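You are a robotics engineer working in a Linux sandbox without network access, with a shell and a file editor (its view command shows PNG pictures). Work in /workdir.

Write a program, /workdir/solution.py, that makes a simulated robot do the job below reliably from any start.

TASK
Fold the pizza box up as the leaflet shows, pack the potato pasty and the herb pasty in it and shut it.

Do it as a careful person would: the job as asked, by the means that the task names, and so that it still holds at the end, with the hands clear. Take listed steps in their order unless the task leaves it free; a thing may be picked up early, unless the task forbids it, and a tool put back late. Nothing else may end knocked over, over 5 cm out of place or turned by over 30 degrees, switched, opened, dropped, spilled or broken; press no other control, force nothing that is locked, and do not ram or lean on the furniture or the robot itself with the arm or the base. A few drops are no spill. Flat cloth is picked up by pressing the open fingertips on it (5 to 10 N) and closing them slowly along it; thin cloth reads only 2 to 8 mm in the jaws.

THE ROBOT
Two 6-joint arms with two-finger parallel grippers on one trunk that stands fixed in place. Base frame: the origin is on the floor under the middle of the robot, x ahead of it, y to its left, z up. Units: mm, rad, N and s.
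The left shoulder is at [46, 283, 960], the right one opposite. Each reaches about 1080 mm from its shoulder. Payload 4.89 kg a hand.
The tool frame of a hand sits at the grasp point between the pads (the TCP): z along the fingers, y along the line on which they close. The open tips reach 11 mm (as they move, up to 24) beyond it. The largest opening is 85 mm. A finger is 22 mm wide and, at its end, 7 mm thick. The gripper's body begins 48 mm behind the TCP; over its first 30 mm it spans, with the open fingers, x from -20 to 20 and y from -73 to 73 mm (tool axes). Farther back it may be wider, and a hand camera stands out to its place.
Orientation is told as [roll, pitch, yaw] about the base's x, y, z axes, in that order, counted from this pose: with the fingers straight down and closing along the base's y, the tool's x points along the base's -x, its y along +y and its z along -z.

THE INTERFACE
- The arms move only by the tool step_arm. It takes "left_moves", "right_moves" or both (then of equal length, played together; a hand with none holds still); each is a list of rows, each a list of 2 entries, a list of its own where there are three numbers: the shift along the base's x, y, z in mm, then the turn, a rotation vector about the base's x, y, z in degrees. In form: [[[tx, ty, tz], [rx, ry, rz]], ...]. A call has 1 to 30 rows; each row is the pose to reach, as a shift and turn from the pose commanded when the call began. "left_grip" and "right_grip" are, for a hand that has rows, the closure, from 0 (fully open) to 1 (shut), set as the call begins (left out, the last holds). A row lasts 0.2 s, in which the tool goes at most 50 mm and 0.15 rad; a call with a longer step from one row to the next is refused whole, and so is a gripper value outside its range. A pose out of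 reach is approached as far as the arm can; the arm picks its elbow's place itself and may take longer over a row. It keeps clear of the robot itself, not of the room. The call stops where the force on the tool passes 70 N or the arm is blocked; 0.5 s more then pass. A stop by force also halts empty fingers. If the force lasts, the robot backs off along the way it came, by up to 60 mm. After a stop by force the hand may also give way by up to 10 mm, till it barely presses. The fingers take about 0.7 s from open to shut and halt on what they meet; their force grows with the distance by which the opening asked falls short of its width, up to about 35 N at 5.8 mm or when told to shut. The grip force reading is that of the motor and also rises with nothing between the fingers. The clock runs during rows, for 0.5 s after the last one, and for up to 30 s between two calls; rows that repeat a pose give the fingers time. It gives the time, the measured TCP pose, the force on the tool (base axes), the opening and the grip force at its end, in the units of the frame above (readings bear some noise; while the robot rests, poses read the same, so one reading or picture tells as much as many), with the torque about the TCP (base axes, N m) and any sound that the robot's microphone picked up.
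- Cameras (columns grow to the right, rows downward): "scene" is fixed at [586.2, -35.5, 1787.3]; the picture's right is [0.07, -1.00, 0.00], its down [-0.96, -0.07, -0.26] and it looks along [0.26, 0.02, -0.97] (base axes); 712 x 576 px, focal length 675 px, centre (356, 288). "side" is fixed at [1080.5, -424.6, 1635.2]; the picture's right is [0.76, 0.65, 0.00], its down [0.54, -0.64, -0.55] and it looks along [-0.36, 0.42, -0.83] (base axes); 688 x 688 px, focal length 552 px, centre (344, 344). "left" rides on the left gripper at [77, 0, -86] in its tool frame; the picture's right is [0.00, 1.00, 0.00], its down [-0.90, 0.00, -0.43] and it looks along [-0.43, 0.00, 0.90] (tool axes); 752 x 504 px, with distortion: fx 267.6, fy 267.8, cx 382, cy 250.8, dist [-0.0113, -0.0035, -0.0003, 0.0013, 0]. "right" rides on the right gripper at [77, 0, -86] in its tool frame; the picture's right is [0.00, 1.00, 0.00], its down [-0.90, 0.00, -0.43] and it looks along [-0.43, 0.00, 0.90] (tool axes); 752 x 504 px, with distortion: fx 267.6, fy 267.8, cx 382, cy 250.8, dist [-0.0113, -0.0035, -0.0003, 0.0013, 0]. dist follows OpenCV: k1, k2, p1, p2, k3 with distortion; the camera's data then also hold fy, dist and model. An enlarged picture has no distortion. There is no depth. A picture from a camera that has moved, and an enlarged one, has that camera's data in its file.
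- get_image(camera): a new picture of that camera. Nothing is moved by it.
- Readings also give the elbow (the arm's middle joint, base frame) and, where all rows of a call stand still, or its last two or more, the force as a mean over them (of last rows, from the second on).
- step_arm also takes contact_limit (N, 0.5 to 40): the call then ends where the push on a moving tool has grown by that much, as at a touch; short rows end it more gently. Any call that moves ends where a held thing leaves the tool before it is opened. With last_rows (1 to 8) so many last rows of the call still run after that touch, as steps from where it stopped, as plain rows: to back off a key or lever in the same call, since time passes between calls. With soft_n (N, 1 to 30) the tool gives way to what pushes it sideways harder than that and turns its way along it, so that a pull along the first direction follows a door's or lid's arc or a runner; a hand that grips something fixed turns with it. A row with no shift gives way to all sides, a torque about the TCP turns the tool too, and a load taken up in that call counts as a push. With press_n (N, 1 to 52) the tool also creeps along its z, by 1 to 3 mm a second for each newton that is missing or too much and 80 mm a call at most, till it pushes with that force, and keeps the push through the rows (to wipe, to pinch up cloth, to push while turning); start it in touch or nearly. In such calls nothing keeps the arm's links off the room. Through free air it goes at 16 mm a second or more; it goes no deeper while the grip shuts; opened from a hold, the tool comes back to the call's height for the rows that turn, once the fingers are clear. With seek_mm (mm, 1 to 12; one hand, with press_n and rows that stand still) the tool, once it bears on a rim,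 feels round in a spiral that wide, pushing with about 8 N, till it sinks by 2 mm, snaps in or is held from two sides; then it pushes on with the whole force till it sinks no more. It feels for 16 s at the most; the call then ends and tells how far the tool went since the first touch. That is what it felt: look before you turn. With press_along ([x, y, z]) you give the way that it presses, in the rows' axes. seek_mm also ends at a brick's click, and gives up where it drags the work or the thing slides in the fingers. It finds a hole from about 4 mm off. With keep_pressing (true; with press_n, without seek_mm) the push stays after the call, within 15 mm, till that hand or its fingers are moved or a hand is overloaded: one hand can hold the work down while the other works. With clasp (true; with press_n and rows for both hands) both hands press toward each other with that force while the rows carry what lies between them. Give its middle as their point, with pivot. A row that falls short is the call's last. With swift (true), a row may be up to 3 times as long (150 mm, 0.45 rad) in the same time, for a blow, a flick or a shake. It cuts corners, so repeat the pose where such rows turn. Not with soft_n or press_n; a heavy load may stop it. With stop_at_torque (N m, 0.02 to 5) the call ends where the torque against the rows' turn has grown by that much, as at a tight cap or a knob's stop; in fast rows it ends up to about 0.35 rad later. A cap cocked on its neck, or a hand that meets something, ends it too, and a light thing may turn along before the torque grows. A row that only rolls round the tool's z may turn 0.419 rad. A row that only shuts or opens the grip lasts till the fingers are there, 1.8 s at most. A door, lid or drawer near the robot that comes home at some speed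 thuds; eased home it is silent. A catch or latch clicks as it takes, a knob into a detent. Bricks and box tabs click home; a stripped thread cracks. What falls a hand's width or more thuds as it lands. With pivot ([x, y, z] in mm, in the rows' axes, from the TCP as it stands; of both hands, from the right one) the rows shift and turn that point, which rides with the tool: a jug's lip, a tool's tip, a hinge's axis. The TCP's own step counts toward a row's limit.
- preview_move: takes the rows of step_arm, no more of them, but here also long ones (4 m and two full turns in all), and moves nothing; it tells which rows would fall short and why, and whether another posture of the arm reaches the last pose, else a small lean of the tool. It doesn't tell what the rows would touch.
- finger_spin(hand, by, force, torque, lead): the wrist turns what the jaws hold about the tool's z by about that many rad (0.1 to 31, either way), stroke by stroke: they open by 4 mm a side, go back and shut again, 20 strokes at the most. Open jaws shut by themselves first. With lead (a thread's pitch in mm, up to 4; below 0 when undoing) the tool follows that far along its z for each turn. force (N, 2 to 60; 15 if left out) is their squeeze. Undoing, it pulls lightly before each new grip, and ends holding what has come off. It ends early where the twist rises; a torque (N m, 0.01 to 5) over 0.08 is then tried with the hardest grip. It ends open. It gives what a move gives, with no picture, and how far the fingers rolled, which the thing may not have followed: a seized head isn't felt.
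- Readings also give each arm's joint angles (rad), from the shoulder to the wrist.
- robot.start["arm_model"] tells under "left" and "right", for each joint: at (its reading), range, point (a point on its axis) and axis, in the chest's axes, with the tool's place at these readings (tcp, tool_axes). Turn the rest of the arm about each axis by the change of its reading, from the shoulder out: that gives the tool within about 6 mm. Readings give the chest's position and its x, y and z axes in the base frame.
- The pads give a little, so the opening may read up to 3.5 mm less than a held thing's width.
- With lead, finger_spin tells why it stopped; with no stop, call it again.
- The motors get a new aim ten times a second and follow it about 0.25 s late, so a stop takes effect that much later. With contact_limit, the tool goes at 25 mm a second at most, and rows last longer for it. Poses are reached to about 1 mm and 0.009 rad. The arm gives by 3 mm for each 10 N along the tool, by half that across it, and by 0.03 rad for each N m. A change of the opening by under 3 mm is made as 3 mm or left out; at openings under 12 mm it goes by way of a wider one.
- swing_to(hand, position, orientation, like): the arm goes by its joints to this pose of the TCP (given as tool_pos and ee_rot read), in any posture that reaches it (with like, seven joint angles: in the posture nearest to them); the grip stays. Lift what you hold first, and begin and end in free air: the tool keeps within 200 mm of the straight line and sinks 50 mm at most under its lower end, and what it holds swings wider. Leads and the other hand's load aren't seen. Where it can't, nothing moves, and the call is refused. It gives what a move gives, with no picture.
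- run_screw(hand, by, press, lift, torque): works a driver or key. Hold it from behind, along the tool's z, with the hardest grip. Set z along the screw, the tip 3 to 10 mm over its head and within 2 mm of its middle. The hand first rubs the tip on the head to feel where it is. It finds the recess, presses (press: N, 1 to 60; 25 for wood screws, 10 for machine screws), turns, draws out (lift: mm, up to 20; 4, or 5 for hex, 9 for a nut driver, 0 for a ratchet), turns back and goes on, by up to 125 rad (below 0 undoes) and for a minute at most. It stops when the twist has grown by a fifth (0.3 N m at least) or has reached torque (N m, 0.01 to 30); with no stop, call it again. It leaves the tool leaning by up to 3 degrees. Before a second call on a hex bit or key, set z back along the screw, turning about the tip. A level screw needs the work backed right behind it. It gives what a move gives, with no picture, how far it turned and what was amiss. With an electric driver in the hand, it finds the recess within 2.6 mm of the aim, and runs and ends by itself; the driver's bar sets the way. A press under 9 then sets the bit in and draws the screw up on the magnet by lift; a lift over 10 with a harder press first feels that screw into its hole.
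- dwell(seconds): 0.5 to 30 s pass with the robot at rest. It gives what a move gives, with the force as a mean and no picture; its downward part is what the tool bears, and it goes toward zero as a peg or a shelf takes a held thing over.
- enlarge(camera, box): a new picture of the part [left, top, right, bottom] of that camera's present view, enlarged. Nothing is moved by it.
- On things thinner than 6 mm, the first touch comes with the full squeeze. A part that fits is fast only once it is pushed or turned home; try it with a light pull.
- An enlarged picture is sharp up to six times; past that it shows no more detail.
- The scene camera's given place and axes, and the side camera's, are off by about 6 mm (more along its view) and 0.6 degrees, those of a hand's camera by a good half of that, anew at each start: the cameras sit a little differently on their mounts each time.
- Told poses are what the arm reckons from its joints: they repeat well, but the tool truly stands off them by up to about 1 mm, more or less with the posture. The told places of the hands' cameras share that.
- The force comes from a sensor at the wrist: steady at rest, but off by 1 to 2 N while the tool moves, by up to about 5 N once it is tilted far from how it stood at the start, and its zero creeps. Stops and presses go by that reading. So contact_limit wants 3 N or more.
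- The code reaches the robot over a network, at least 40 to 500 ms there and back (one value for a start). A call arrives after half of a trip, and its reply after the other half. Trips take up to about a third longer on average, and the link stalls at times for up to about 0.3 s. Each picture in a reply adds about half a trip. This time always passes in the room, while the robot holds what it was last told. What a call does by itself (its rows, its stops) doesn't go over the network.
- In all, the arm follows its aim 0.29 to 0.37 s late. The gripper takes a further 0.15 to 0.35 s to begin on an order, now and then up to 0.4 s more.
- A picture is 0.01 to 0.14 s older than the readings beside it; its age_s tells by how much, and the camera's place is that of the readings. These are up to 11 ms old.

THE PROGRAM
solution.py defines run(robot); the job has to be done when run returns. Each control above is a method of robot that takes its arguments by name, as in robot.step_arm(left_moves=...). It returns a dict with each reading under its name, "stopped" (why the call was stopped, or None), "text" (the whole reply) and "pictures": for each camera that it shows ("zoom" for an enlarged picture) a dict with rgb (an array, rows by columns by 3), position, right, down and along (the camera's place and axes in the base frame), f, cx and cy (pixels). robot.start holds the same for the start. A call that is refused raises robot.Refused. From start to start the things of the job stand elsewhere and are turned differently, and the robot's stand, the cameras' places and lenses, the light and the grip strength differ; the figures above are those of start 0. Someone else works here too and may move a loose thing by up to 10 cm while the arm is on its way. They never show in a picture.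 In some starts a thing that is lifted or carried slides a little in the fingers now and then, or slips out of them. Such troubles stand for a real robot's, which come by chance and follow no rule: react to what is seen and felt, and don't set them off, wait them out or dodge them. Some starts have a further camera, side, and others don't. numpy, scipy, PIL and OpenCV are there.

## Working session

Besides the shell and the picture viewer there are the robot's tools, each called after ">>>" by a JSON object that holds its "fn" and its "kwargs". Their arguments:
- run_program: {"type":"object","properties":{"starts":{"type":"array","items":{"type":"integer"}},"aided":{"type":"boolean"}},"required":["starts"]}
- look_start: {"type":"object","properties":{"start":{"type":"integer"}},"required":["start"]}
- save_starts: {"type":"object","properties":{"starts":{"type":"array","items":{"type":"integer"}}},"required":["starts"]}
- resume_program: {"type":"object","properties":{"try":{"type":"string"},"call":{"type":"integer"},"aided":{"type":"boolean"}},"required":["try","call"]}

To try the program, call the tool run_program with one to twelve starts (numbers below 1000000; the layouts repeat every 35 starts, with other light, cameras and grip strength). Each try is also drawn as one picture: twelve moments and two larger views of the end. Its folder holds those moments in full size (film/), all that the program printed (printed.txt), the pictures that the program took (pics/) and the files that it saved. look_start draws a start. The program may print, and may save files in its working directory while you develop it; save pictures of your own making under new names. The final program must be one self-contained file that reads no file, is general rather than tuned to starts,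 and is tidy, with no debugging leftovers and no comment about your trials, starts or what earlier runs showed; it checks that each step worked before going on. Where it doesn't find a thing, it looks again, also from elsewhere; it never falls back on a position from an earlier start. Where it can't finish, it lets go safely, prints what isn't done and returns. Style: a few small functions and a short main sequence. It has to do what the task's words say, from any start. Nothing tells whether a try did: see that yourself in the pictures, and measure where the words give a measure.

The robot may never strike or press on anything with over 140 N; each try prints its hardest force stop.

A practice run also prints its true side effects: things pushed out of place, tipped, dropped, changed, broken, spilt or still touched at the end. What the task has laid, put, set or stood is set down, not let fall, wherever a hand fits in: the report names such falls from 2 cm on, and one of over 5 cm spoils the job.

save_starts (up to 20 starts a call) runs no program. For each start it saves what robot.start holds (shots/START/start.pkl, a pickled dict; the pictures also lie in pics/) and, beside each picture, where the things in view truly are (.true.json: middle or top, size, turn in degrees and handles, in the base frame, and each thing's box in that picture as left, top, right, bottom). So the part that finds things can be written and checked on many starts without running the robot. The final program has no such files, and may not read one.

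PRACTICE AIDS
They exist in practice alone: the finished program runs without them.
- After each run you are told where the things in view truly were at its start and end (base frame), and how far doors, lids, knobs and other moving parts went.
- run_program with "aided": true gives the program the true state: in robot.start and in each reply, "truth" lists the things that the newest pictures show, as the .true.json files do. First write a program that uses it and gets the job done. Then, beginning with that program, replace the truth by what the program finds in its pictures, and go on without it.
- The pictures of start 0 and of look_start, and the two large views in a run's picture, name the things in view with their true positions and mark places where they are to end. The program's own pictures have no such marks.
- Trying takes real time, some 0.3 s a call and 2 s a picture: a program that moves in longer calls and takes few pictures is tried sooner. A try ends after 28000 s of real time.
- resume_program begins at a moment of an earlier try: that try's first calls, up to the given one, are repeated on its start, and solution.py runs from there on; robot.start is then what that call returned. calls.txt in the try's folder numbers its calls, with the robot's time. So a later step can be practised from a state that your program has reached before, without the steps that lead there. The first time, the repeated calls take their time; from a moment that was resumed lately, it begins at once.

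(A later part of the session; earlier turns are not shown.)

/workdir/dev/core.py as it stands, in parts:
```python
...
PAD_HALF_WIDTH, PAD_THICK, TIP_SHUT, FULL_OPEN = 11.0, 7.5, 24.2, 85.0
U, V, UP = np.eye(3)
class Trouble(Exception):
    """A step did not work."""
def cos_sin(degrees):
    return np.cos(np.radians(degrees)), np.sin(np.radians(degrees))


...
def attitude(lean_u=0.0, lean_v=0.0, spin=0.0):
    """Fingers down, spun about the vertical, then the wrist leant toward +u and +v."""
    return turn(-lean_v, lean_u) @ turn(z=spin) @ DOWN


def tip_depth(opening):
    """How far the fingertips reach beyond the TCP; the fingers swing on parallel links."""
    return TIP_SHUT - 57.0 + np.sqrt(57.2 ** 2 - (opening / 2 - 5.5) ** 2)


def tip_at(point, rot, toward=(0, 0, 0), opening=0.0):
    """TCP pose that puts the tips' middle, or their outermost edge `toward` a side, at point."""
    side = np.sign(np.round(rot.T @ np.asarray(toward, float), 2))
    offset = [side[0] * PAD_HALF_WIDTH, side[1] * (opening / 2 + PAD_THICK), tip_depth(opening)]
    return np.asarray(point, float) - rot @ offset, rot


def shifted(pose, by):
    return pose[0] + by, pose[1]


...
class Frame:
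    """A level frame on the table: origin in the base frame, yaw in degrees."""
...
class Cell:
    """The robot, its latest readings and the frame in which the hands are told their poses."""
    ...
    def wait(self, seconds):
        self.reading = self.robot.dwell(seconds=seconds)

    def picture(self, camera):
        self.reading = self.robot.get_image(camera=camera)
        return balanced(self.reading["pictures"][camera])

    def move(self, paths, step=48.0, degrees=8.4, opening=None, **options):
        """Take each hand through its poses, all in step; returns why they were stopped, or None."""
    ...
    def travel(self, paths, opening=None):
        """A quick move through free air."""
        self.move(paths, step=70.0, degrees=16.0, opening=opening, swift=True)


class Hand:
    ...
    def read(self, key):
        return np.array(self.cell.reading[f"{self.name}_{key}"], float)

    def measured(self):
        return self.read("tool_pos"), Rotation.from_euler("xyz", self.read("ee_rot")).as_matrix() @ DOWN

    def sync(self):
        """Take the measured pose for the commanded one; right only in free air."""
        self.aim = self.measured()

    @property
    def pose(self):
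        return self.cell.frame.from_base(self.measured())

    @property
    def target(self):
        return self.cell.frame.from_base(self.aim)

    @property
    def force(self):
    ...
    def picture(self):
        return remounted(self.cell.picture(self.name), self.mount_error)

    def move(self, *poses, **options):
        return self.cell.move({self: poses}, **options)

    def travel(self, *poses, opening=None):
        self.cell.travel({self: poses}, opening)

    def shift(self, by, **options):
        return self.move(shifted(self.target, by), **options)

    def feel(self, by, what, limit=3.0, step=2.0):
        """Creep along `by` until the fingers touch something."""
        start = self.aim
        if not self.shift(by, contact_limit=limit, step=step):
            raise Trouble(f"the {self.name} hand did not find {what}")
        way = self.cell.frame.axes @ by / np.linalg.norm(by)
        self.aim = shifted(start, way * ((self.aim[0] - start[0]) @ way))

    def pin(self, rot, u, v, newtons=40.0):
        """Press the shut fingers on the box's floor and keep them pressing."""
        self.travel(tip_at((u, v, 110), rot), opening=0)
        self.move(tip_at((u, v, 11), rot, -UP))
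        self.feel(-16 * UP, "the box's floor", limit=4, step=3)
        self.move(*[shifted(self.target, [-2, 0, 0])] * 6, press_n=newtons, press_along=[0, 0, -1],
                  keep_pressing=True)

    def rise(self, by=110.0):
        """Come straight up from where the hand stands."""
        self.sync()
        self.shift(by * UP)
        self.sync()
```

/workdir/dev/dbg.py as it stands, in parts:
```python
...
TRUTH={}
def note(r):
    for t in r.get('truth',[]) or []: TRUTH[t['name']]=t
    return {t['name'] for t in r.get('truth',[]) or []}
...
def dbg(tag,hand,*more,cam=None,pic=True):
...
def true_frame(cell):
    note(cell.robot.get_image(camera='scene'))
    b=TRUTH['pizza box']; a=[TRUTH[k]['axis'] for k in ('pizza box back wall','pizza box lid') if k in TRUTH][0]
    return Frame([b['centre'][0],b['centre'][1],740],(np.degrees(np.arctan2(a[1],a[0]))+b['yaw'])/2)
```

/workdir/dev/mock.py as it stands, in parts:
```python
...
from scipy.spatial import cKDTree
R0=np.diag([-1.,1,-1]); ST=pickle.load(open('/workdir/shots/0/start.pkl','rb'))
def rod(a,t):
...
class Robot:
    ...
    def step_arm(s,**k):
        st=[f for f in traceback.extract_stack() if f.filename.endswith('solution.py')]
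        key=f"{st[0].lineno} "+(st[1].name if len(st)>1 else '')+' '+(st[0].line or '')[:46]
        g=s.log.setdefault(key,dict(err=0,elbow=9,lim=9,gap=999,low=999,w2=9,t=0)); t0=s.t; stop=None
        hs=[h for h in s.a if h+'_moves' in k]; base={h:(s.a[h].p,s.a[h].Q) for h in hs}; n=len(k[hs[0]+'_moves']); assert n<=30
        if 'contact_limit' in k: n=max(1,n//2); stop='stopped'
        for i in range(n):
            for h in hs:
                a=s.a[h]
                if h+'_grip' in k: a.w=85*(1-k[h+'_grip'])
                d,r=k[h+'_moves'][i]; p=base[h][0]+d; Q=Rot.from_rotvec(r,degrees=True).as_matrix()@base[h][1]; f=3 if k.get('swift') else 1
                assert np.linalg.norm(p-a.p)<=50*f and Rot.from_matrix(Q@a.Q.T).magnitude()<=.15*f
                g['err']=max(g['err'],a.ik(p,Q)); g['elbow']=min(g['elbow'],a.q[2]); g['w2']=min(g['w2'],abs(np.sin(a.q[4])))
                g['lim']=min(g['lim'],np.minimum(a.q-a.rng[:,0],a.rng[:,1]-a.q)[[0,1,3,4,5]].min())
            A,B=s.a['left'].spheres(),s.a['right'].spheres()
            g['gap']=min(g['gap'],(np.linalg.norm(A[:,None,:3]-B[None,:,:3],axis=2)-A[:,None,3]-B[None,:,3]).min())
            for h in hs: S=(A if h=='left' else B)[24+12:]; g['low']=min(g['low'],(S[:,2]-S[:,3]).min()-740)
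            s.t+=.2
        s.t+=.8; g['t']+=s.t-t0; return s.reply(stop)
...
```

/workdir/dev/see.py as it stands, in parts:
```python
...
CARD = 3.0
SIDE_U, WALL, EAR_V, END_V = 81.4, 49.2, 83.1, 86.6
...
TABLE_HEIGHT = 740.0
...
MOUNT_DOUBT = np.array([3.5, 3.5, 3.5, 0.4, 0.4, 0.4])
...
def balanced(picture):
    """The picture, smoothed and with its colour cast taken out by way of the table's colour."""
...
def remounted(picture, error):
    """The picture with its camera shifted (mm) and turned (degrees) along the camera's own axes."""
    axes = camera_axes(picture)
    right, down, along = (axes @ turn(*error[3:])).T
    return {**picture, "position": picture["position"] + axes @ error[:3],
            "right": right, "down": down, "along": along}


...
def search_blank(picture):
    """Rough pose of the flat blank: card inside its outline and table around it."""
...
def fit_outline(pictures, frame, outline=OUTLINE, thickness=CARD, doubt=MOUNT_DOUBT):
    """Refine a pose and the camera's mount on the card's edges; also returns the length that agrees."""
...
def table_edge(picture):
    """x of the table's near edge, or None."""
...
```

```bash
cd /workdir; cat > dev/place.py <<'E'
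# The blank is folded with its near side over the table's edge, where a finger gets under it.
WORK_Y, FROM_EDGE = 170.0, 52.0


def reaching(hand, point, spin=0.0):
    """Attitude with the wrist leant toward the shoulder as far as it takes to reach the point."""
    start = hand.cell.robot.start
    shoulder = np.add(start["chest position"], start["arm_model"][hand.name]["point"][0])
    away = (point - shoulder)[:2]
    lean = np.degrees(np.arcsin(np.clip((np.linalg.norm(away) - 830) / 300, 0, 0.75)))
    return attitude(*(-lean * away / np.linalg.norm(away)), spin)


def park(cell):
    """Both hands up and aside, out of the cameras' way."""
    cell.frame = Frame()
    cell.travel({hand: [((hand.aim[0][0], hand.aim[0][1], 1000), hand.aim[1]), ((500, y, 1020), attitude())]
                 for hand, y in ((cell.left, 450), (cell.right, -350))})


def find_blank(cell):
    """Find the flat blank and the table's edge with the left hand's camera, which is calibrated once."""
    hand, cell.frame = cell.left, Frame()
    for y, z in ((WORK_Y, 240), (WORK_Y - 70, 330), (WORK_Y + 70, 330)):
        calibrated, pictures = hand.mount_error.any(), []
        for spin in (0,) if calibrated else (90, -90, 0):
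            pose = np.array([cell.edge + 100, y, TABLE_HEIGHT + z]), attitude(spin=spin)
            hand.travel((pose[0], attitude()), pose, pose, opening=0)
            pictures.append(hand.picture())
        blank, error, length = fit_outline(pictures, search_blank(pictures[-1]),
                                           doubt=MOUNT_DOUBT / (20 if calibrated else 1))
        edge = table_edge(remounted(pictures[-1], error))
        dbg_blank(cell, blank, error, length, edge)
        if length > 500 and edge is not None:
            hand.mount_error, cell.edge = hand.mount_error + error, edge
            return blank
    raise Trouble("the flat box was not found")


def drag(cell, start, goal):
    """Slide the blank along the table under two fingertips."""
    on_lid = next((v for v in (230, 200, 170) if start.point((30, v, 0))[0] > cell.edge + 30), 140)
    spots = {cell.left: (30, on_lid, CARD), cell.right: (0, -60, CARD)}
    stages = [Frame(start.origin + share * (goal.origin - start.origin), start.yaw + share * (goal.yaw - start.yaw))
              for share in np.linspace(0, 1, 5)]
    paths = {}
    for hand, spot in spots.items():
        rot = min((reaching(hand, frame.point(spot)) for frame in (start, goal)), key=lambda r: -r[2, 2])
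        paths[hand] = [tip_at(frame.point(spot), rot, -UP) for frame in stages]
    cell.travel({hand: [shifted(path[0], 70 * UP)] for hand, path in paths.items()}, opening=0)
    cell.move({hand: [shifted(path[0], 3 * UP)] for hand, path in paths.items()}, step=25)
    cell.move({hand: [shifted(path[0], 3 * UP)] * 7 for hand, path in paths.items()},
              press_n=18, press_along=[0, 0, -1])
    dbg('pressed', cell.left, cell.right.force, pic=False)
    cell.move({hand: [shifted(pose, 3 * UP) for pose in path[1:]] for hand, path in paths.items()},
              step=20, press_n=18, press_along=[0, 0, -1])
    dbg('dragged', cell.left, cell.right.force, pic=False)
    cell.move({hand: [shifted(path[-1], 100 * UP)] for hand, path in paths.items()})
    cell.left.sync(), cell.right.sync()


def place_blank(cell):
    """Bring the blank to the table's edge, square to it and between the arms."""
    park(cell)
    cell.edge = table_edge(cell.picture("scene")) or table_edge(cell.left.picture())
    if cell.edge is None:
        raise Trouble("the table was not found")
    ends = [(0, -190, 0), (0, 280, 0)]
    for _ in range(6):
        blank = find_blank(cell)
        goal = Frame((cell.edge + FROM_EDGE, WORK_Y, TABLE_HEIGHT))
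        if np.all(np.abs(blank.point(ends) - goal.point(ends))[:, :2] < [6, 20]):
            cell.frame = blank
            return
        drag(cell, blank, goal)
    raise Trouble("the flat box would not slide to the table's edge")


E
cat > dev/fold.py <<'E'
CREASE_TIME = 4.0


def on_panel(hinge, outward, angle, radius):
    """Point on the outer face of a panel that is raised by `angle` from lying flat along `outward`."""
    c, s = cos_sin(angle)
    return hinge + radius * (c * outward + s * UP) + CARD / 2 * (s * outward - c * UP)


def prise_up(hand, hinge, outward, length, angle, squeeze, rot):
    """Press the fingertips against a flat panel's edge, carry it up by friction and let it go."""
    def at(point):
        return tip_at(point, rot, -outward)

    start = on_panel(hinge, outward, 0, length + 6)
    for attempt in range(2):
        hand.travel(at(start + 70 * UP), opening=0)
        hand.move(at(start + 5 * UP))
        free = hand.force
        hand.feel(-12 * UP, "the table", step=1.5)
        hand.feel(-14 * outward, "the card's edge", limit=4, step=1.5)
        error = hand.target[0] - at(on_panel(hinge, outward, 0, length))[0]
        hand.shift(-squeeze * outward - UP, step=1.5)
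        dbg('squeezed', hand, error, pic=False)
        angles = np.linspace(0, 1, 15)[1:] ** 1.5 * angle
        hand.move(*[at(on_panel(hinge, outward, a, length - squeeze) + error) for a in angles])
        carried = np.linalg.norm(hand.force - free) > 2.0
        dbg('prised', hand, carried)
        hand.shift(length * (1 - np.cos(np.radians(angle))) * outward + 14 * outward)
        if carried:
            return
    raise Trouble("a panel would not come up from the table")


def fold_side(hand, side):
    """Fold a side wall well past upright, so that it springs back to nearly upright."""
    hinge, outward = np.array([side * SIDE_U, 0, CARD / 2]), side * U
    rot, below = attitude(), 10.0
    if side > 0:
        prise_up(hand, hinge, outward, WALL, 35, 5.0, rot)
        first = 13
    else:
        first = 0
        hand.travel(tip_at(on_panel(hinge, outward, 0, WALL + 10) + 90 * UP, rot, -outward), opening=0)
    path = [on_panel(hinge, outward, first, WALL + 8) - below * UP]
    path += [on_panel(hinge, outward, a, WALL - np.interp(a, [40, 80], [5, 0])) - below * UP
             for a in np.linspace(first, 90, 12)]
    poses = [tip_at(p, rot, -outward) for p in path]
    hand.move(poses[0])
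    hand.move(*poses[1:], step=8)
    over = [tip_at(on_panel(hinge, outward, a, WALL - below) + [0, (a - 90) * 0.6, 0],
                   attitude(0, (a - 90) * 0.3), -outward)
            for a in np.linspace(98, 140, 6)]
    hand.move(*over)
    hand.cell.wait(CREASE_TIME)
    hand.move(*over[::-2], shifted(over[0], 12 * outward + 30 * UP), shifted(over[0], 12 * outward + 70 * UP))
    dbg('side done', hand)


def fold_ear(hand, side, end, rot):
    """Sweep an ear round its upright hinge until it nearly lies along the side wall."""
    def at(angle, radius, height=18.0):
        c, s = cos_sin(angle)
        along, behind = np.array([-side * s, end * c, 0]), np.array([side * c, end * s, 0])
        reach = np.abs(behind @ rot[:, :2]) @ [PAD_HALF_WIDTH, PAD_THICK] + CARD / 2
        return tip_at(np.array([side * SIDE_U, end * EAR_V, height]) + radius * along + reach * behind, rot)

    hand.travel(at(-24, 40, 85), opening=0)
    sweep = [at(a, 38) for a in np.linspace(-10, 165, 13)]
    hand.move(at(-24, 40), *sweep, step=20)
    hand.cell.wait(CREASE_TIME)
    dbg('ear held', hand)
    hand.move(*sweep[:5:-2], at(80, 38, 85), step=30)
    dbg('ear done', hand)


def lift_from_below(hand, end, near_u, radius, angle):
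    """Raise the front (end -1) or the lid (end 1) with a finger under its overhanging edge."""
    hinge, outward, rot = np.array([0, end * END_V, CARD / 2]), end * V, attitude(-55)

    def at(angle, u):
        c, s = cos_sin(angle)
        return tip_at(on_panel(hinge, outward, angle, radius) + u * U + s * PAD_THICK * outward - 4 * c * UP, rot)

    outside = shifted(at(0, near_u - 25), -12 * UP)
    hand.travel(shifted(outside, 90 * UP), opening=0)
    hand.move(outside)
    hand.move(shifted(at(0, near_u + 8), -12 * UP), step=12)
    hand.move(*[at(a, near_u + np.interp(a, [5, 20], [8, 16])) for a in np.linspace(0, angle, 16)])


def raise_front(hand):
    lift_from_below(hand, -1, -77, 85, 88)
    dbg('front lifted', hand)
    hand.shift([0, -75, -10], step=20)
    hand.shift([-30, -10, 60])
    dbg('front let go', hand)


def roll_front(hand):
    """Roll the inner wall over the ears between the jaws and squeeze its tabs into the slots."""
    outer_face, top_fold = -END_V - CARD / 2, np.array([0, -83.3, 50.6])

    def lead(point, lean, gap):
        rot = attitude(0, -lean)
        return np.asarray(point, float) - rot @ [0, gap / 2, tip_depth(gap)], rot

    hand.travel(lead((0, -185, 110), 42, 38), opening=38)
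    hand.move(lead((0, -175, 50), 42, 38))
    hand.move(lead((0, -140, 52), 42, 38), lead((0, -110, 66), 42, 38), lead((0, -88, 72), 42, 38), step=12)
    dbg('front up', hand)
    for angle, radius, lean in ((25, 24, 42), (50, 25, 42), (75, 27, 42), (100, 30, 35), (130, 33, 25),
                                (155, 34, 12), (170, 34, 4)):
        c, s = cos_sin(angle)
        point = top_fold + radius * np.array([0, s, c]) + 4.8 * np.array([0, -c, s])
        gap = (point[1] - outer_face) / cos_sin(lean)[0] if angle > 60 else 38
        hand.move(lead(point, lean, gap), step=5, degrees=3, opening=gap)
        dbg(f'roll {angle}', hand, hand.read('grasp_force'))
    shut = tip_at((0, top_fold[1], 12), attitude())
    hand.move(shut, shut, shut, step=4, opening=4)
    dbg('clamped', hand, hand.read('grasp_force'))
    hand.move(shut, shut, shut, opening=25)
    hand.rise(90)
    dbg('front done', hand)


def fold_walls(cell):
    left, right = cell.left, cell.right
    left.travel(tip_at((-100, 150, 150), attitude()))
    right.pin(attitude(0, -30, 90), 0, -15)
    for side in (-1, 1):
        fold_side(left, side)
    for side in (1, -1):
        fold_ear(left, side, 1, attitude())
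    left.travel(tip_at((0, 180, 150), attitude(0, 28)))
    right.rise()
    right.travel(tip_at((0, -200, 150), attitude(-5, -15)))
    left.pin(attitude(0, 28, 0), 0, 5)
    for side in (1, -1):
        fold_ear(right, side, -1, attitude(-5, -15))


E
cat >> dev/dbg.py <<'E'
def dbg_blank(cell,blank,error,length,edge):
    note(cell.reading); b=TRUTH.get('pizza box')
    print(f"{cell.reading['t']:.0f}s blank",blank.origin,f"{blank.yaw:.1f}",'mount',error,'len',length,'edge',edge and round(edge,1),'true',b and (b['centre'],b['yaw']))
E
cat > mk.sh <<'E'
#!/bin/sh
cd /workdir; cat dev/core.py dev/see.py dev/place.py dev/fold.py dev/lid.py dev/pack.py dev/dbg.py dev/$1.py > solution.py
E
touch dev/lid.py dev/pack.py
cat > dev/t4.py <<'E'
def mock_run(robot):
    cell=Cell(robot); f=true_frame(cell); cell.edge=f.origin[0]-52
    park(cell)
    drag(cell,Frame([850,262,740],30),f)
    drag(cell,Frame([850,-40,740],-29),f)
    cell.frame=f
    fold_walls(cell)
    raise_front(cell.right)
    roll_front(cell.right)
def run(robot):
    cell=Cell(robot); note(robot.start)
    place_blank(cell)
    fold_walls(cell)
    dbg('walls',cell.right,cell.frame.origin,cell.frame.yaw,cell.edge,cam='side')
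    raise_front(cell.right)
    roll_front(cell.right)
    dbg('end',cell.right,cam='side')
E
./mk.sh t4; python3 dev/mock.py 632 170 732 170; grep -n "" runs/012_start0/solution.py | tail -14
```

```text
571 park park(cell)                                          el1.82 lim1.4 s1.0 gap433 low308 | el1.82 lim1.4 s1.0 gap433 low308 2s
572 drag drag(cell,Frame([850,262,740],30),f)                el0.58 lim0.6 s1.0 gap183 low37 | el0.58 lim0.6 s1.0 gap183 low37 12s
573 drag drag(cell,Frame([850,-40,740],-29),f)               el0.76 lim0.7 s1.0 gap157 low63 | el0.76 lim0.7 s1.0 gap153 low63 13s
575 fold_walls fold_walls(cell)                              el1.21 lim1.0 s0.9 gap-3 low53 | el0.75 lim0.8 s0.9 gap-3 low53 80s
576 raise_front raise_front(cell.right)                      el1.83 lim0.8 s0.8 gap76 low-32 | el1.58 lim0.9 s0.9 gap76 low-32 11s
577 roll_front roll_front(cell.right)                        el1.22 lim1.1 s0.7 gap1 low84 | el0.84 lim0.9 s0.7 gap1 low84 20s
302:    fold_ear(R,1,-1,attitude(-5,-15))
303:    fold_ear(R,-1,-1,attitude(-5,-15))
304:    L.rise(); L.pin(attitude(0,28,0),0,5)
305:    raise_front(R)
306:def run(robot):
307:    cell=Cell(robot); cell.frame=Frame([702,148.5,740],-2.1); L,R=cell.left,cell.right
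308:    fold_side(L,1)
309:    fold_ear(L,1,1,attitude())
310:    fold_ear(L,-1,1,attitude())
311:    R.rise(100); R.travel(tip_at((-30,-170,140),attitude(-5,-15)))
312:    L.pin(attitude(0,28,0),0,5)
313:    fold_ear(R,1,-1,attitude(-5,-15))
314:    fold_ear(R,-1,-1,attitude(-5,-15))
315:    dbg('ears',R,cam='side'); raise_front(R); dbg('x',R,cam='side')
```

```bash
cd /workdir; python3 - <<'E'
s=open('dev/mock.py').read()
s=s.replace("""key=f"{st[0].lineno} "+(st[1].name if len(st)>1 else '')+' '+(st[0].line or '')[:46]""",
"""st=[f for f in st if f.name not in('move','travel','shift','feel','rise','pin','<module>')][:DEPTH]
        key=' '.join(str(f.lineno) for f in st)+' '+(st[-1].line or '')[:50]""")
s=s.replace("R0=np.diag","import os; DEPTH=int(os.environ.get('D',2))\nR0=np.diag")
open('dev/mock.py','w').write(s)
E
D=3 python3 dev/mock.py 632 170 | awk '{for(i=1;i<=NF;i++) if($i ~ /^gap-?[0-9]+$/){g=substr($i,4)+0; if(g<25) print}}'
```

```text
575 535 452 hand.move(poses[0])                              el1.29 lim1.1 s1.0 gap21 low62 2s
575 535 453 hand.move(*poses[1:], step=8)                    el1.32 lim1.1 s1.0 gap16 low62 7s
575 535 457 hand.move(*over)                                 el1.52 lim1.2 s1.0 gap17 low97 4s
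575 535 459 hand.move(*over[::-2], shifted(over[0], 12 * out el1.42 lim1.3 s1.0 gap18 low97 4s
575 535 443 prise_up(hand, hinge, outward, WALL, 35, 5.0, ro el1.26 lim1.1 s1.0 gap-3 low70 12s
575 543 473 hand.move(at(-24, 40), *sweep, step=20)          el1.22 lim1.0 s1.0 gap16 low87 8s
575 543 476 hand.move(*sweep[:5:-2], at(80, 38, 85), step=30 el1.26 lim1.0 s1.0 gap18 low87 4s
577 520 hand.move(lead(point, lean, gap), step=5, degrees=   el1.32 lim1.1 s0.8 gap5 low88 10s
577 523 hand.move(shut, shut, shut, step=4, opening=4)       el1.28 lim1.1 s1.0 gap4 low84 2s
577 525 hand.move(shut, shut, shut, opening=25)              el1.28 lim1.1 s1.0 gap1 low84 1s
577 526 hand.rise(90)                                        el1.22 lim1.1 s1.0 gap17 low129 1s
```

```bash
cd /workdir; python3 - <<'E'
s=open('dev/fold.py').read()
s=s.replace("""    for side in (-1, 1):
        fold_side(left, side)
""","""    fold_side(left, -1)
    left.travel(tip_at((0, 90, 120), attitude()))
    fold_side(left, 1)
""").replace("left.pin(attitude(0, 28, 0), 0, 5)","left.pin(attitude(0, 30, 0), 0, 22)")
open('dev/fold.py','w').write(s)
E
./mk.sh t4; D=3 python3 dev/mock.py 632 170 | awk '{for(i=1;i<=NF;i++) if($i ~ /^gap-?[0-9]+$/){g=substr($i,4)+0; if(g<15) print}}'
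```

```text
(no output)
```

>>> {"fn": "run_program", "kwargs": {"starts": [0], "aided": true}}

```text
start 0: the program crashed; ended at 11 s after 8 calls; force stops 0; side effects: none; picture: runs/015_start0/film.png
truly, at the start (base frame, mm): pizza box middle [786.0, 38.0, 741.0], turned 4.0 degrees; potato pasty middle [869.0, -239.0, 763.0], turned -105.0 degrees; pizza box inside top [786.0, 40.0, 743.0], turned 4.0 degrees; herb pasty middle [963.0, -274.0, 763.0], turned -114.0 degrees; pizza box left lid wing middle [673.0, 251.0, 741.0], turned to 0.0 degrees (shut 90.0, open 0.0); pizza box left back ear middle [672.0, 140.0, 741.0], turned to 0.0 degrees (shut 90.0, open 0.0); pizza box lid middle [769.0, 255.0, 741.0], turned to 0.0 degrees (shut 90.0, open 0.0); pizza box back wall middle [778.0, 149.0, 741.0], turned to -0.0 degrees (shut 90.0, open 0.0); pizza box left side middle [680.0, 30.0, 741.0], turned to 0.0 degrees (shut 90.0, open 0.0); pizza box lid flap middle [762.0, 356.0, 741.0], turned to 0.0 degrees (shut 90.0, open 0.0); pizza box left front ear middle [689.0, -82.0, 741.0], turned to -0.0 degrees (shut 90.0, open 0.0); pizza box inner wall middle [799.0, -128.0, 741.0], turned to 0.0 degrees (shut 90.0, open 0.0); pizza box right lid wing middle [865.0, 265.0, 741.0], turned to 0.0 degrees (shut 90.0, open 0.0)
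truly, at the end (base frame, mm): pizza box middle [786.0, 38.0, 741.0], turned 4.0 degrees; potato pasty middle [869.0, -239.0, 763.0], turned -105.0 degrees; pizza box inside top [786.0, 40.0, 743.0], turned 4.0 degrees; herb pasty middle [963.0, -274.0, 763.0], turned -114.0 degrees; pizza box left back ear middle [672.0, 140.0, 741.0], turned to 0.0 degrees (shut 90.0, open 0.0); pizza box left lid wing middle [673.0, 251.0, 741.0], turned to 0.0 degrees (shut 90.0, open 0.0); pizza box back wall middle [778.0, 149.0, 741.0], turned to -0.0 degrees (shut 90.0, open 0.0); pizza box lid middle [769.0, 255.0, 741.0], turned to 0.0 degrees (shut 90.0, open 0.0); pizza box left side middle [680.0, 30.0, 741.0], turned to 0.0 degrees (shut 90.0, open 0.0); pizza box right back ear middle [883.0, 157.0, 741.0], turned to 0.0 degrees (shut 90.0, open 0.0); pizza box lid flap middle [762.0, 356.0, 741.0], turned to 0.0 degrees (shut 90.0, open 0.0); pizza box right lid wing middle [865.0, 265.0, 741.0], turned to 0.0 degrees (shut 90.0, open 0.0); pizza box right side middle [892.0, 46.0, 741.0], turned to 0.0 degrees (shut 90.0, open 0.0); pizza box left front ear middle [689.0, -82.0, 741.0], turned to -0.0 degrees (shut 90.0, open 0.0); pizza box front wall middle [795.0, -73.0, 741.0], turned to -0.0 degrees (shut 90.0, open 0.0); pizza box wall top middle [797.0, -101.0, 741.0], turned to -0.0 degrees (shut 90.0, open 0.0)
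truly, parts that move: pizza box left lid wing turns from 90 (shut) to 0 (open) degrees: 0 at the start, 0 to 0 on the way, 0 at the end; pizza box left back ear turns from 90 (shut) to 0 (open) degrees: 0 at the start, 0 to 0 on the way, 0 at the end; pizza box lid turns from 90 (shut) to 0 (open) degrees: 0 at the start, 0 to 0 on the way, 0 at the end; pizza box back wall turns from 90 (shut) to 0 (open) degrees: -0 at the start, -0 to -0 on the way, -0 at the end; pizza box left side turns from 90 (shut) to 0 (open) degrees: 0 at the start, 0 to 0 on the way, 0 at the end; pizza box lid flap turns from 90 (shut) to 0 (open) degrees: 0 at the start, 0 to 0 on the way, 0 at the end; pizza box left front ear turns from 90 (shut) to 0 (open) degrees: -0 at the start, -0 to -0 on the way, -0 at the end; pizza box inner wall turns from 90 (shut) to 0 (open) degrees: 0 at the start, 0 to 0 on the way, 0 at the end
Traceback (most recent call last):
  File "solution.py", line 581, in run
    place_blank(cell)
    ~~~~~~~~~~~^^^^^^
  File "solution.py", line 395, in place_blank
    blank = find_blank(cell)
  File "solution.py", line 358, in find_blank
    dbg_blank(cell, blank, error, length, edge)
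    ~~~~~~~~~^^^^^^^^^^^^^^^^^^^^^^^^^^^^^^^^^^
  File "solution.py", line 569, in dbg_blank
    print(f"{cell.reading['t']:.0f}s blank",blank.origin,f"{blank.yaw:.1f}",'mount',error,'len',length,'edge',edge and round(edge,1),'true',b and (b['centre'],b['yaw']))
             ~~~~~~~~~~~~^^^^^
KeyError: 't'
```

```bash
cd /workdir; python3 - <<'E'
s=open('dev/core.py').read()
s=s.replace("""        self.reading = self.robot.get_image(camera=camera)
        return balanced(self.reading["pictures"][camera])""","""        return balanced(self.robot.get_image(camera=camera)["pictures"][camera])""")
open('dev/core.py','w').write(s)
s=open('dev/dbg.py').read()
s=s.replace("note(cell.reading); b=","b=")
s+='''
def watch(robot):
    """record truth from every picture"""
    class W:
        def __getattr__(s,k): return getattr(robot,k)
        def get_image(s,**k):
            r=robot.get_image(**k); note(r); return r
    note(robot.start)
    return W()
'''
open('dev/dbg.py','w').write(s)
s=open('dev/t4.py').read()
s=s.replace("cell=Cell(robot); note(robot.start)","cell=Cell(watch(robot))")
open('dev/t4.py','w').write(s)
E
./mk.sh t4
```

```text
(no output)
```

>>> {"fn": "run_program", "kwargs": {"starts": [0], "aided": true}}

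```text
start 0: the program crashed; ended at 66 s after 40 calls; force stops 0; side effects: none; picture: runs/016_start0/film.png
truly, at the start (base frame, mm): pizza box middle [786.0, 38.0, 741.0], turned 4.0 degrees; potato pasty middle [869.0, -239.0, 763.0], turned -105.0 degrees; pizza box inside top [786.0, 40.0, 743.0], turned 4.0 degrees; herb pasty middle [963.0, -274.0, 763.0], turned -114.0 degrees; pizza box left lid wing middle [673.0, 251.0, 741.0], turned to 0.0 degrees (shut 90.0, open 0.0); pizza box left back ear middle [672.0, 140.0, 741.0], turned to 0.0 degrees (shut 90.0, open 0.0); pizza box lid middle [769.0, 255.0, 741.0], turned to 0.0 degrees (shut 90.0, open 0.0); pizza box back wall middle [778.0, 149.0, 741.0], turned to -0.0 degrees (shut 90.0, open 0.0); pizza box left side middle [680.0, 30.0, 741.0], turned to 0.0 degrees (shut 90.0, open 0.0); pizza box lid flap middle [762.0, 356.0, 741.0], turned to 0.0 degrees (shut 90.0, open 0.0); pizza box left front ear middle [689.0, -82.0, 741.0], turned to -0.0 degrees (shut 90.0, open 0.0); pizza box inner wall middle [799.0, -128.0, 741.0], turned to 0.0 degrees (shut 90.0, open 0.0); pizza box right lid wing middle [865.0, 265.0, 741.0], turned to 0.0 degrees (shut 90.0, open 0.0)
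truly, at the end (base frame, mm): pizza box middle [962.0, 171.0, 742.0], turned 2.0 degrees; potato pasty middle [869.0, -239.0, 763.0], turned -105.0 degrees; pizza box inside top [962.0, 173.0, 743.0], turned 2.0 degrees; herb pasty middle [963.0, -274.0, 763.0], turned -114.0 degrees; pizza box front wall middle [966.0, 60.0, 742.0], turned to 0.0 degrees (shut 90.0, open 0.0); pizza box wall top middle [967.0, 32.0, 742.0], turned to 0.0 degrees (shut 90.0, open 0.0); pizza box inner wall middle [968.0, 4.0, 742.0], turned to 0.0 degrees (shut 90.0, open 0.0); pizza box left front ear middle [860.0, 55.0, 742.0], turned to 0.0 degrees (shut 90.0, open 0.0); pizza box left side middle [856.0, 168.0, 742.0], turned to 0.1 degrees (shut 90.0, open 0.0); pizza box right front ear middle [1072.0, 62.0, 742.0], turned to 0.0 degrees (shut 90.0, open 0.0); pizza box right side middle [1068.0, 174.0, 742.0], turned to 0.2 degrees (shut 90.0, open 0.0); pizza box lid middle [955.0, 388.0, 741.0], turned to 0.0 degrees (shut 90.0, open 0.0); pizza box right lid wing middle [1051.0, 395.0, 742.0], turned to 1.0 degrees (shut 90.0, open 0.0); pizza box back wall middle [959.0, 282.0, 742.0], turned to -0.0 degrees (shut 90.0, open 0.0); pizza box right back ear middle [1064.0, 285.0, 742.0], turned to 0.1 degrees (shut 90.0, open 0.0); pizza box lid flap middle [952.0, 489.0, 742.0], turned to 0.2 degrees (shut 90.0, open 0.0)
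truly, parts that move: pizza box left lid wing turns from 90 (shut) to 0 (open) degrees: 0 at the start, 0 to 0.3 on the way, 0.3 at the end; pizza box left back ear turns from 90 (shut) to 0 (open) degrees: 0 at the start, 0 to 0.1 on the way, 0.1 at the end; pizza box lid turns from 90 (shut) to 0 (open) degrees: 0 at the start, 0 to 0 on the way, 0 at the end; pizza box back wall turns from 90 (shut) to 0 (open) degrees: -0 at the start, -0 to -0 on the way, -0 at the end; pizza box left side turns from 90 (shut) to 0 (open) degrees: 0 at the start, 0 to 0.1 on the way, 0.1 at the end; pizza box lid flap turns from 90 (shut) to 0 (open) degrees: 0 at the start, 0 to 0.2 on the way, 0.2 at the end; pizza box left front ear turns from 90 (shut) to 0 (open) degrees: -0 at the start, -0 to -0 on the way, 0 at the end; pizza box inner wall turns from 90 (shut) to 0 (open) degrees: 0 at the start, 0 to 0 on the way, 0 at the end
11s blank [784.9  38.5 740. ] 4.5 mount [2.5 0.8 2.9 0.3 0.2 0. ] len 991.6666666666666 edge 579.6 true ([786.0, 38.0, 741.0], 4.0)
18s pressed: e=[-0.4  0.3 -4.2] F=[-4.4  0.4 17.2] w=0.0   [-4.3 -2.9 17.4]
21s dragged: e=[ 2.6 -2.1 -4.3] F=[ 3.9 -6.  18.6] w=0.0   [ 5.  -5.6 18.6]
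25s blank [653.7 156.8 740. ] 2.2 mount [ 0.  0. -0. -0.  0.  0.] len 615.0 edge 579.0 true ([655.0, 156.0, 742.0], 2.0)
31s pressed: e=[-0.3 12.2 -4.2] F=[-4.4 -0.3 18.4] w=0.0   [-6.5 -4.4 17.2]
33s dragged: e=[ 3.1 10.6 -4.3] F=[ 4.7 -5.6 18.6] w=0.0   [ 5.5 -5.4 17.8]
36s blank [637.8 167.  740. ] 1.2 mount [ 0.  0. -0.  0.  0.  0.] len 610.0 edge 753.9 true ([639.0, 167.0, 742.0], 1.0)
42s pressed: e=[-0.8 16.5 -4.3] F=[-2.5  0.5 18.3] w=0.0   [-3.2 -2.2 19.6]
45s dragged: e=[-2.2 16.2 -4.5] F=[-7.7  2.7 18.4] w=0.0   [-7.4 -0.8 19.4]
49s blank [798.8 173.6 740. ] 1.8 mount [-0. -0.  0.  0.  0.  0.] len 980.0 edge 912.9 true ([800.0, 173.0, 742.0], 2.0)
56s pressed: e=[-0.5 -0.2 -4.9] F=[-3.5 -0.1 17.8] w=0.0   [-1.4  0.2 17.9]
59s dragged: e=[-1.6  1.5 -5.1] F=[-6.6  2.3 17.3] w=0.0   [-7.9 -0.7 18.2]
62s blank [960.7 170.4 740. ] 2.0 mount [-0.   0.1 -0.1 -0.   0.   0. ] len 515.0 edge None true ([962.0, 171.0, 742.0], 2.0)
63s blank [960.8 170.8 740. ] 1.9 mount [-0.   0.1 -0.1 -0.   0.   0. ] len 515.0 edge None true ([962.0, 171.0, 742.0], 2.0)
66s blank [961.6 170.4 740. ] 2.0 mount [-0.   0.1 -0.1 -0.  -0.  -0. ] len 460.0 edge None true ([962.0, 171.0, 742.0], 2.0)
Traceback (most recent call last):
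  File "solution.py", line 589, in run
    place_blank(cell)
    ~~~~~~~~~~~^^^^^^
  File "solution.py", line 394, in place_blank
    blank = find_blank(cell)
  File "solution.py", line 361, in find_blank
    raise Trouble("the flat box was not found")
<run_path>.Trouble: the flat box was not found
```

```bash
cd /workdir; cut -c1-260 runs/016_start0/calls.txt | sed -n 1,24p
```

```text
1 1.7 s step_arm
2 1.9 s get_image
3 5.1 s step_arm
4 5.2 s get_image
5 8.6 s step_arm
6 8.7 s get_image
7 11.1 s step_arm
8 11.2 s get_image
9 14.5 s step_arm
10 15.8 s step_arm
11 18.0 s step_arm
12 21.1 s step_arm
13 22.5 s step_arm
14 24.9 s step_arm
15 25.0 s get_image
16 27.9 s step_arm
17 29.3 s step_arm
18 31.4 s step_arm
19 33.0 s step_arm
20 34.3 s step_arm
21 36.0 s step_arm
22 36.1 s get_image
23 38.0 s step_arm
24 39.4 s step_arm
```

View /workdir/runs/016_start0/film.png

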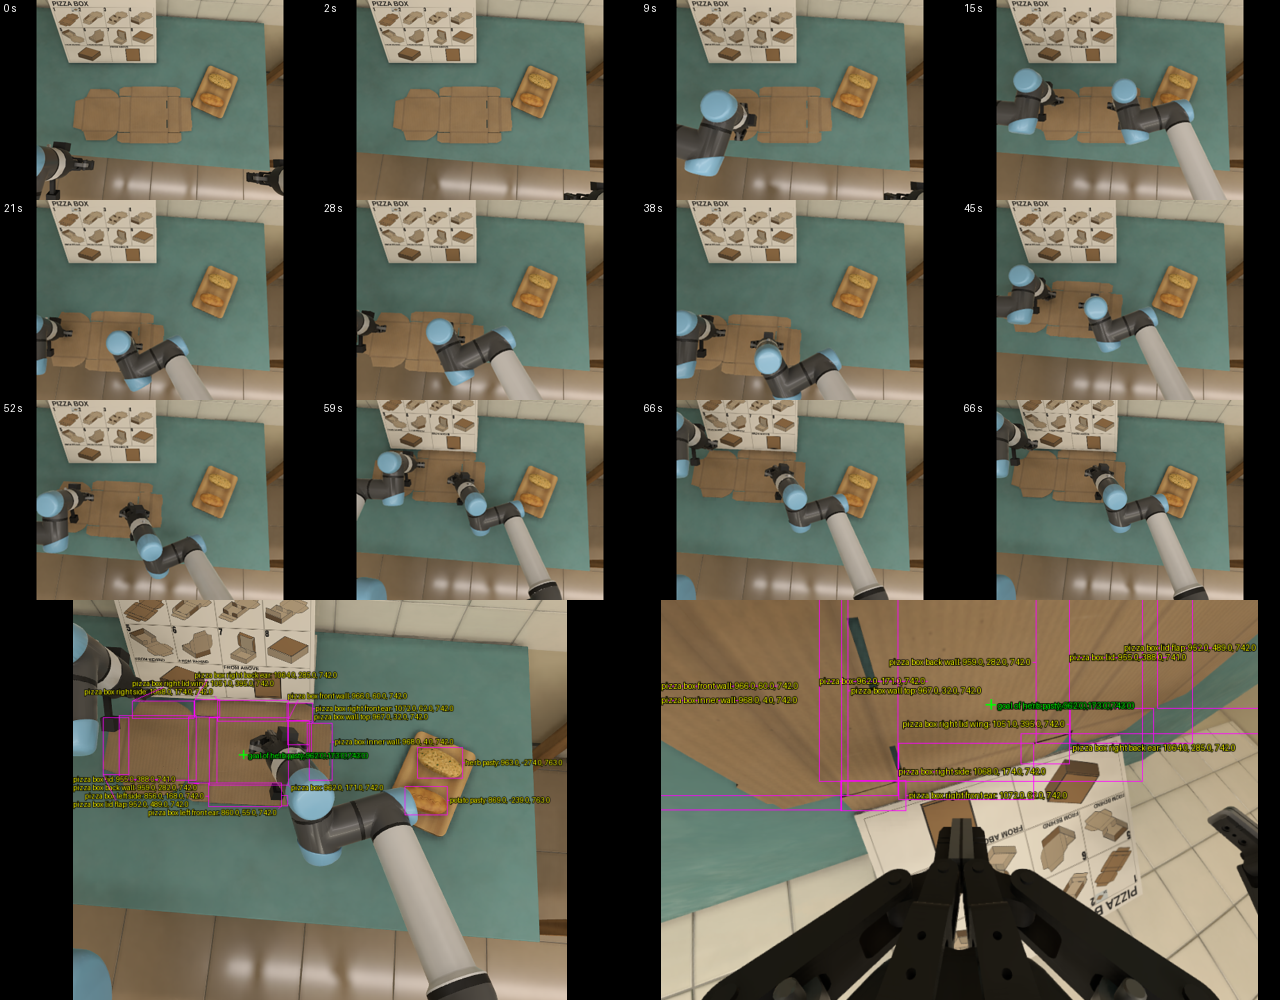

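```bash
cd /workdir; python3 - <<'E'
s=open('dev/core.py').read()
s=s.replace('''        """A quick move through free air."""
        self.move(paths, step=70.0, degrees=16.0, opening=opening, swift=True)
''','''        """A quick move through free air; the hands have to arrive."""
        self.move(paths, step=70.0, degrees=16.0, opening=opening, swift=True)
        for again in (True, False):
            if any(hand.lag() > 3 for hand in paths):
                self.wait(0.5)
            astray = [hand for hand in paths if hand.lag() > 3]
            for hand in astray:
                dbg('astray', hand, self.reading['text'][:300], pic=False)
                hand.sync()
                if not again:
                    raise Trouble(f"the {hand.name} hand could not get to its place")
                hand.move(paths[hand][-1])
''')
s=s.replace('''    @property
    def pose(self):''','''    def lag(self):
        return np.linalg.norm(self.measured()[0] - self.aim[0])

    @property
    def pose(self):''')
open('dev/core.py','w').write(s)
s=open('dev/place.py').read()
a=s.index('def find_blank'); b=s.index('def drag')
s=s[:a]+'''def view_from(hand, x, y, height, spin=0.0):
    """A picture from the hand's camera, with the hand at a place over the table."""
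    place = np.array([x, y, TABLE_HEIGHT + height])
    hand.cell.frame = Frame()
    hand.travel((place, attitude()), *[(place, attitude(spin=spin))] * 2, opening=0)
    return hand.picture()


def survey(cell):
    """Calibrate the left hand's camera on the blank, seen from three sides, and find the table's edge."""
    rough = table_edge(cell.picture("scene")) or table_edge(cell.left.picture())
    if rough is None:
        raise Trouble("the table was not found")
    for y, height in LOOKOUTS:
        pictures = [view_from(cell.left, rough + 100, y, height, spin) for spin in (90, -90, 0)]
        blank, error, length = fit_outline(pictures, search_blank(pictures[-1]))
        edge = table_edge(remounted(pictures[-1], error))
        dbg_blank(cell, blank, error, length, edge)
        if length > 600 and edge is not None and abs(edge - rough) < 40:
            cell.left.mount_error, cell.edge = error, edge
            return blank
    raise Trouble("the flat box was not found")


def find_blank(cell):
    for y, height in LOOKOUTS:
        picture = view_from(cell.left, cell.edge + 100, y, height)
        blank, _, length = fit_outline([picture], search_blank(picture), doubt=MOUNT_DOUBT / 20)
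        dbg_blank(cell, blank, _, length, None)
        if length > 450:
            return blank
    raise Trouble("the flat box was not found")


'''+s[b:]
s=s.replace("WORK_Y, FROM_EDGE = 170.0, 52.0","WORK_Y, FROM_EDGE = 170.0, 52.0\nLOOKOUTS = ((WORK_Y, 240), (WORK_Y - 70, 330), (WORK_Y + 70, 330))")
a=s.index("    paths = {}\n    for hand, spot")
s=s[:a]+'''    paths = {}
    for hand, spot in spots.items():
        rot = min((reaching(hand, frame.point(spot)) for frame in (start, goal)), key=lambda r: -r[2, 2])
        points = [frame.point(spot) for frame in stages]
        way = points[-1] - points[-2]
        points[-1] = points[-1] + SLIP * way / max(np.linalg.norm(way), 2.0)
        paths[hand] = [tip_at(point + 3 * UP, rot, -UP) for point in points]
    press = {"press_n": 18, "press_along": [0, 0, -1]}
    cell.travel({hand: [shifted(path[0], 70 * UP)] for hand, path in paths.items()}, opening=0)
    cell.move({hand: path[:1] for hand, path in paths.items()}, step=25)
    cell.move({hand: path[:1] * 7 for hand, path in paths.items()}, **press)
    cell.move({hand: path[1:] for hand, path in paths.items()}, step=20, **press)
    dbg('dragged', cell.left, cell.right.force, pic=False)
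    cell.move({hand: [shifted(path[-1], 90 * UP), shifted(path[-1], [0, aside, 160])]
               for (hand, path), aside in zip(paths.items(), (0, -200))})
    cell.left.sync()
    cell.right.sync()


def place_blank(cell):
    """Bring the blank to the table's edge, square to it and between the arms."""
    park(cell)
    blank, ends = survey(cell), [(0, -190, 0), (0, 280, 0)]
    goal = Frame((cell.edge + FROM_EDGE, WORK_Y, TABLE_HEIGHT))
    for _ in range(6):
        drag(cell, blank, goal)
        blank = find_blank(cell)
        if np.all(np.abs(blank.point(ends) - goal.point(ends))[:, :2] < [6, 20]):
            cell.frame = blank
            return
    raise Trouble("the flat box would not slide to the table's edge")


'''
s=s.replace("WORK_Y, FROM_EDGE = 170.0, 52.0","WORK_Y, FROM_EDGE, SLIP = 170.0, 52.0, 5.0")
open('dev/place.py','w').write(s)
s=open('dev/t4.py').read()
s=s.replace("def run(robot):","def main(robot):")
open('dev/t4.py','w').write(s)
s=open('dev/dbg.py').read()
s+='''
def run(robot):
    try: main(robot)
    except Exception as e:
        import traceback
        print('EXC',repr(e)[:300],[f"{f.name}:{f.lineno}" for f in traceback.extract_tb(e.__traceback__)][1:])
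'''
open('dev/dbg.py','w').write(s)
E
./mk.sh t4; D=2 python3 dev/mock.py 632 170
```

```text
615 355 cell.travel({hand: [((hand.aim[0][0], hand.aim[0][   el1.82 lim1.4 s1.0 gap433 low308 2s
616 407 cell.travel({hand: [shifted(path[0], 70 * UP)] for   el0.62 lim0.7 s1.0 gap183 low107 3s
616 408 cell.move({hand: path[:1] for hand, path in paths.   el0.58 lim0.6 s1.0 gap183 low37 1s
616 409 cell.move({hand: path[:1] * 7 for hand, path in pa   el0.58 lim0.6 s1.0 gap183 low37 2s
616 410 cell.move({hand: path[1:] for hand, path in paths.   el0.71 lim0.6 s1.0 gap184 low37 4s
616 412 cell.move({hand: [shifted(path[-1], 90 * UP), shif   el1.74 lim1.2 s1.0 gap208 low82 2s
617 407 cell.travel({hand: [shifted(path[0], 70 * UP)] for   el0.76 lim0.8 s1.0 gap157 low133 2s
617 408 cell.move({hand: path[:1] for hand, path in paths.   el0.77 lim0.7 s1.0 gap157 low63 1s
617 409 cell.move({hand: path[:1] * 7 for hand, path in pa   el0.77 lim0.7 s1.0 gap157 low63 2s
617 410 cell.move({hand: path[1:] for hand, path in paths.   el0.87 lim0.8 s1.0 gap158 low63 6s
617 412 cell.move({hand: [shifted(path[-1], 90 * UP), shif   el1.16 lim1.1 s1.0 gap166 low108 2s
619 560 left.travel(tip_at((-100, 150, 150), attitude()))    el2.08 lim1.4 s1.0 gap289 low222 1s
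619 561 right.pin(attitude(0, -30, 90), 0, -15)              el1.42 lim1.0 s0.9 gap142 low53 7s
619 562 fold_side(left, -1)                                  el2.01 lim1.4 s1.0 gap17 low62 10s
619 563 left.travel(tip_at((0, 90, 120), attitude()))        el1.81 lim1.4 s1.0 gap53 low187 1s
619 564 fold_side(left, 1)                                   el1.26 lim1.1 s1.0 gap15 low70 20s
619 566 fold_ear(left, side, 1, attitude())                  el1.47 lim1.2 s1.0 gap25 low90 15s
619 567 left.travel(tip_at((0, 180, 150), attitude(0, 28))   el1.84 lim1.6 s0.9 gap154 low186 1s
619 568 right.rise()                                         el1.39 lim1.1 s0.9 gap174 low90 1s
619 569 right.travel(tip_at((0, -200, 150), attitude(-5, -   el1.48 lim1.3 s0.9 gap205 low172 2s
619 570 left.pin(attitude(0, 30, 0), 0, 22)                  el1.87 lim1.3 s0.9 gap175 low67 6s
619 572 fold_ear(right, side, -1, attitude(-5, -15))         el1.21 lim1.0 s1.0 gap31 low87 16s
620 524 lift_from_below(hand, -1, -77, 85, 88)               el1.83 lim0.8 s0.8 gap95 low-32 8s
620 526 hand.shift([0, -75, -10], step=20)                   el1.91 lim0.8 s0.8 gap112 low60 2s
620 527 hand.shift([-30, -10, 60])                           el2.09 lim0.8 s0.8 gap178 low90 1s
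621 539 hand.travel(lead((0, -185, 110), 42, 38), opening=   el1.83 lim1.1 s0.7 gap175 low134 2s
621 540 hand.move(lead((0, -175, 50), 42, 38))               el1.83 lim1.2 s0.7 gap182 low85 1s
621 541 hand.move(lead((0, -140, 52), 42, 38), lead((0, -1   el1.70 lim1.2 s0.8 gap92 low85 2s
621 548 hand.move(lead(point, lean, gap), step=5, degrees=   el1.32 lim1.1 s0.8 gap26 low88 10s
621 551 hand.move(shut, shut, shut, step=4, opening=4)       el1.28 lim1.1 s1.0 gap24 low84 2s
621 553 hand.move(shut, shut, shut, opening=25)              el1.28 lim1.1 s1.0 gap21 low84 1s
621 554 hand.rise(90)                                        el1.22 lim1.1 s1.0 gap35 low129 1s
```

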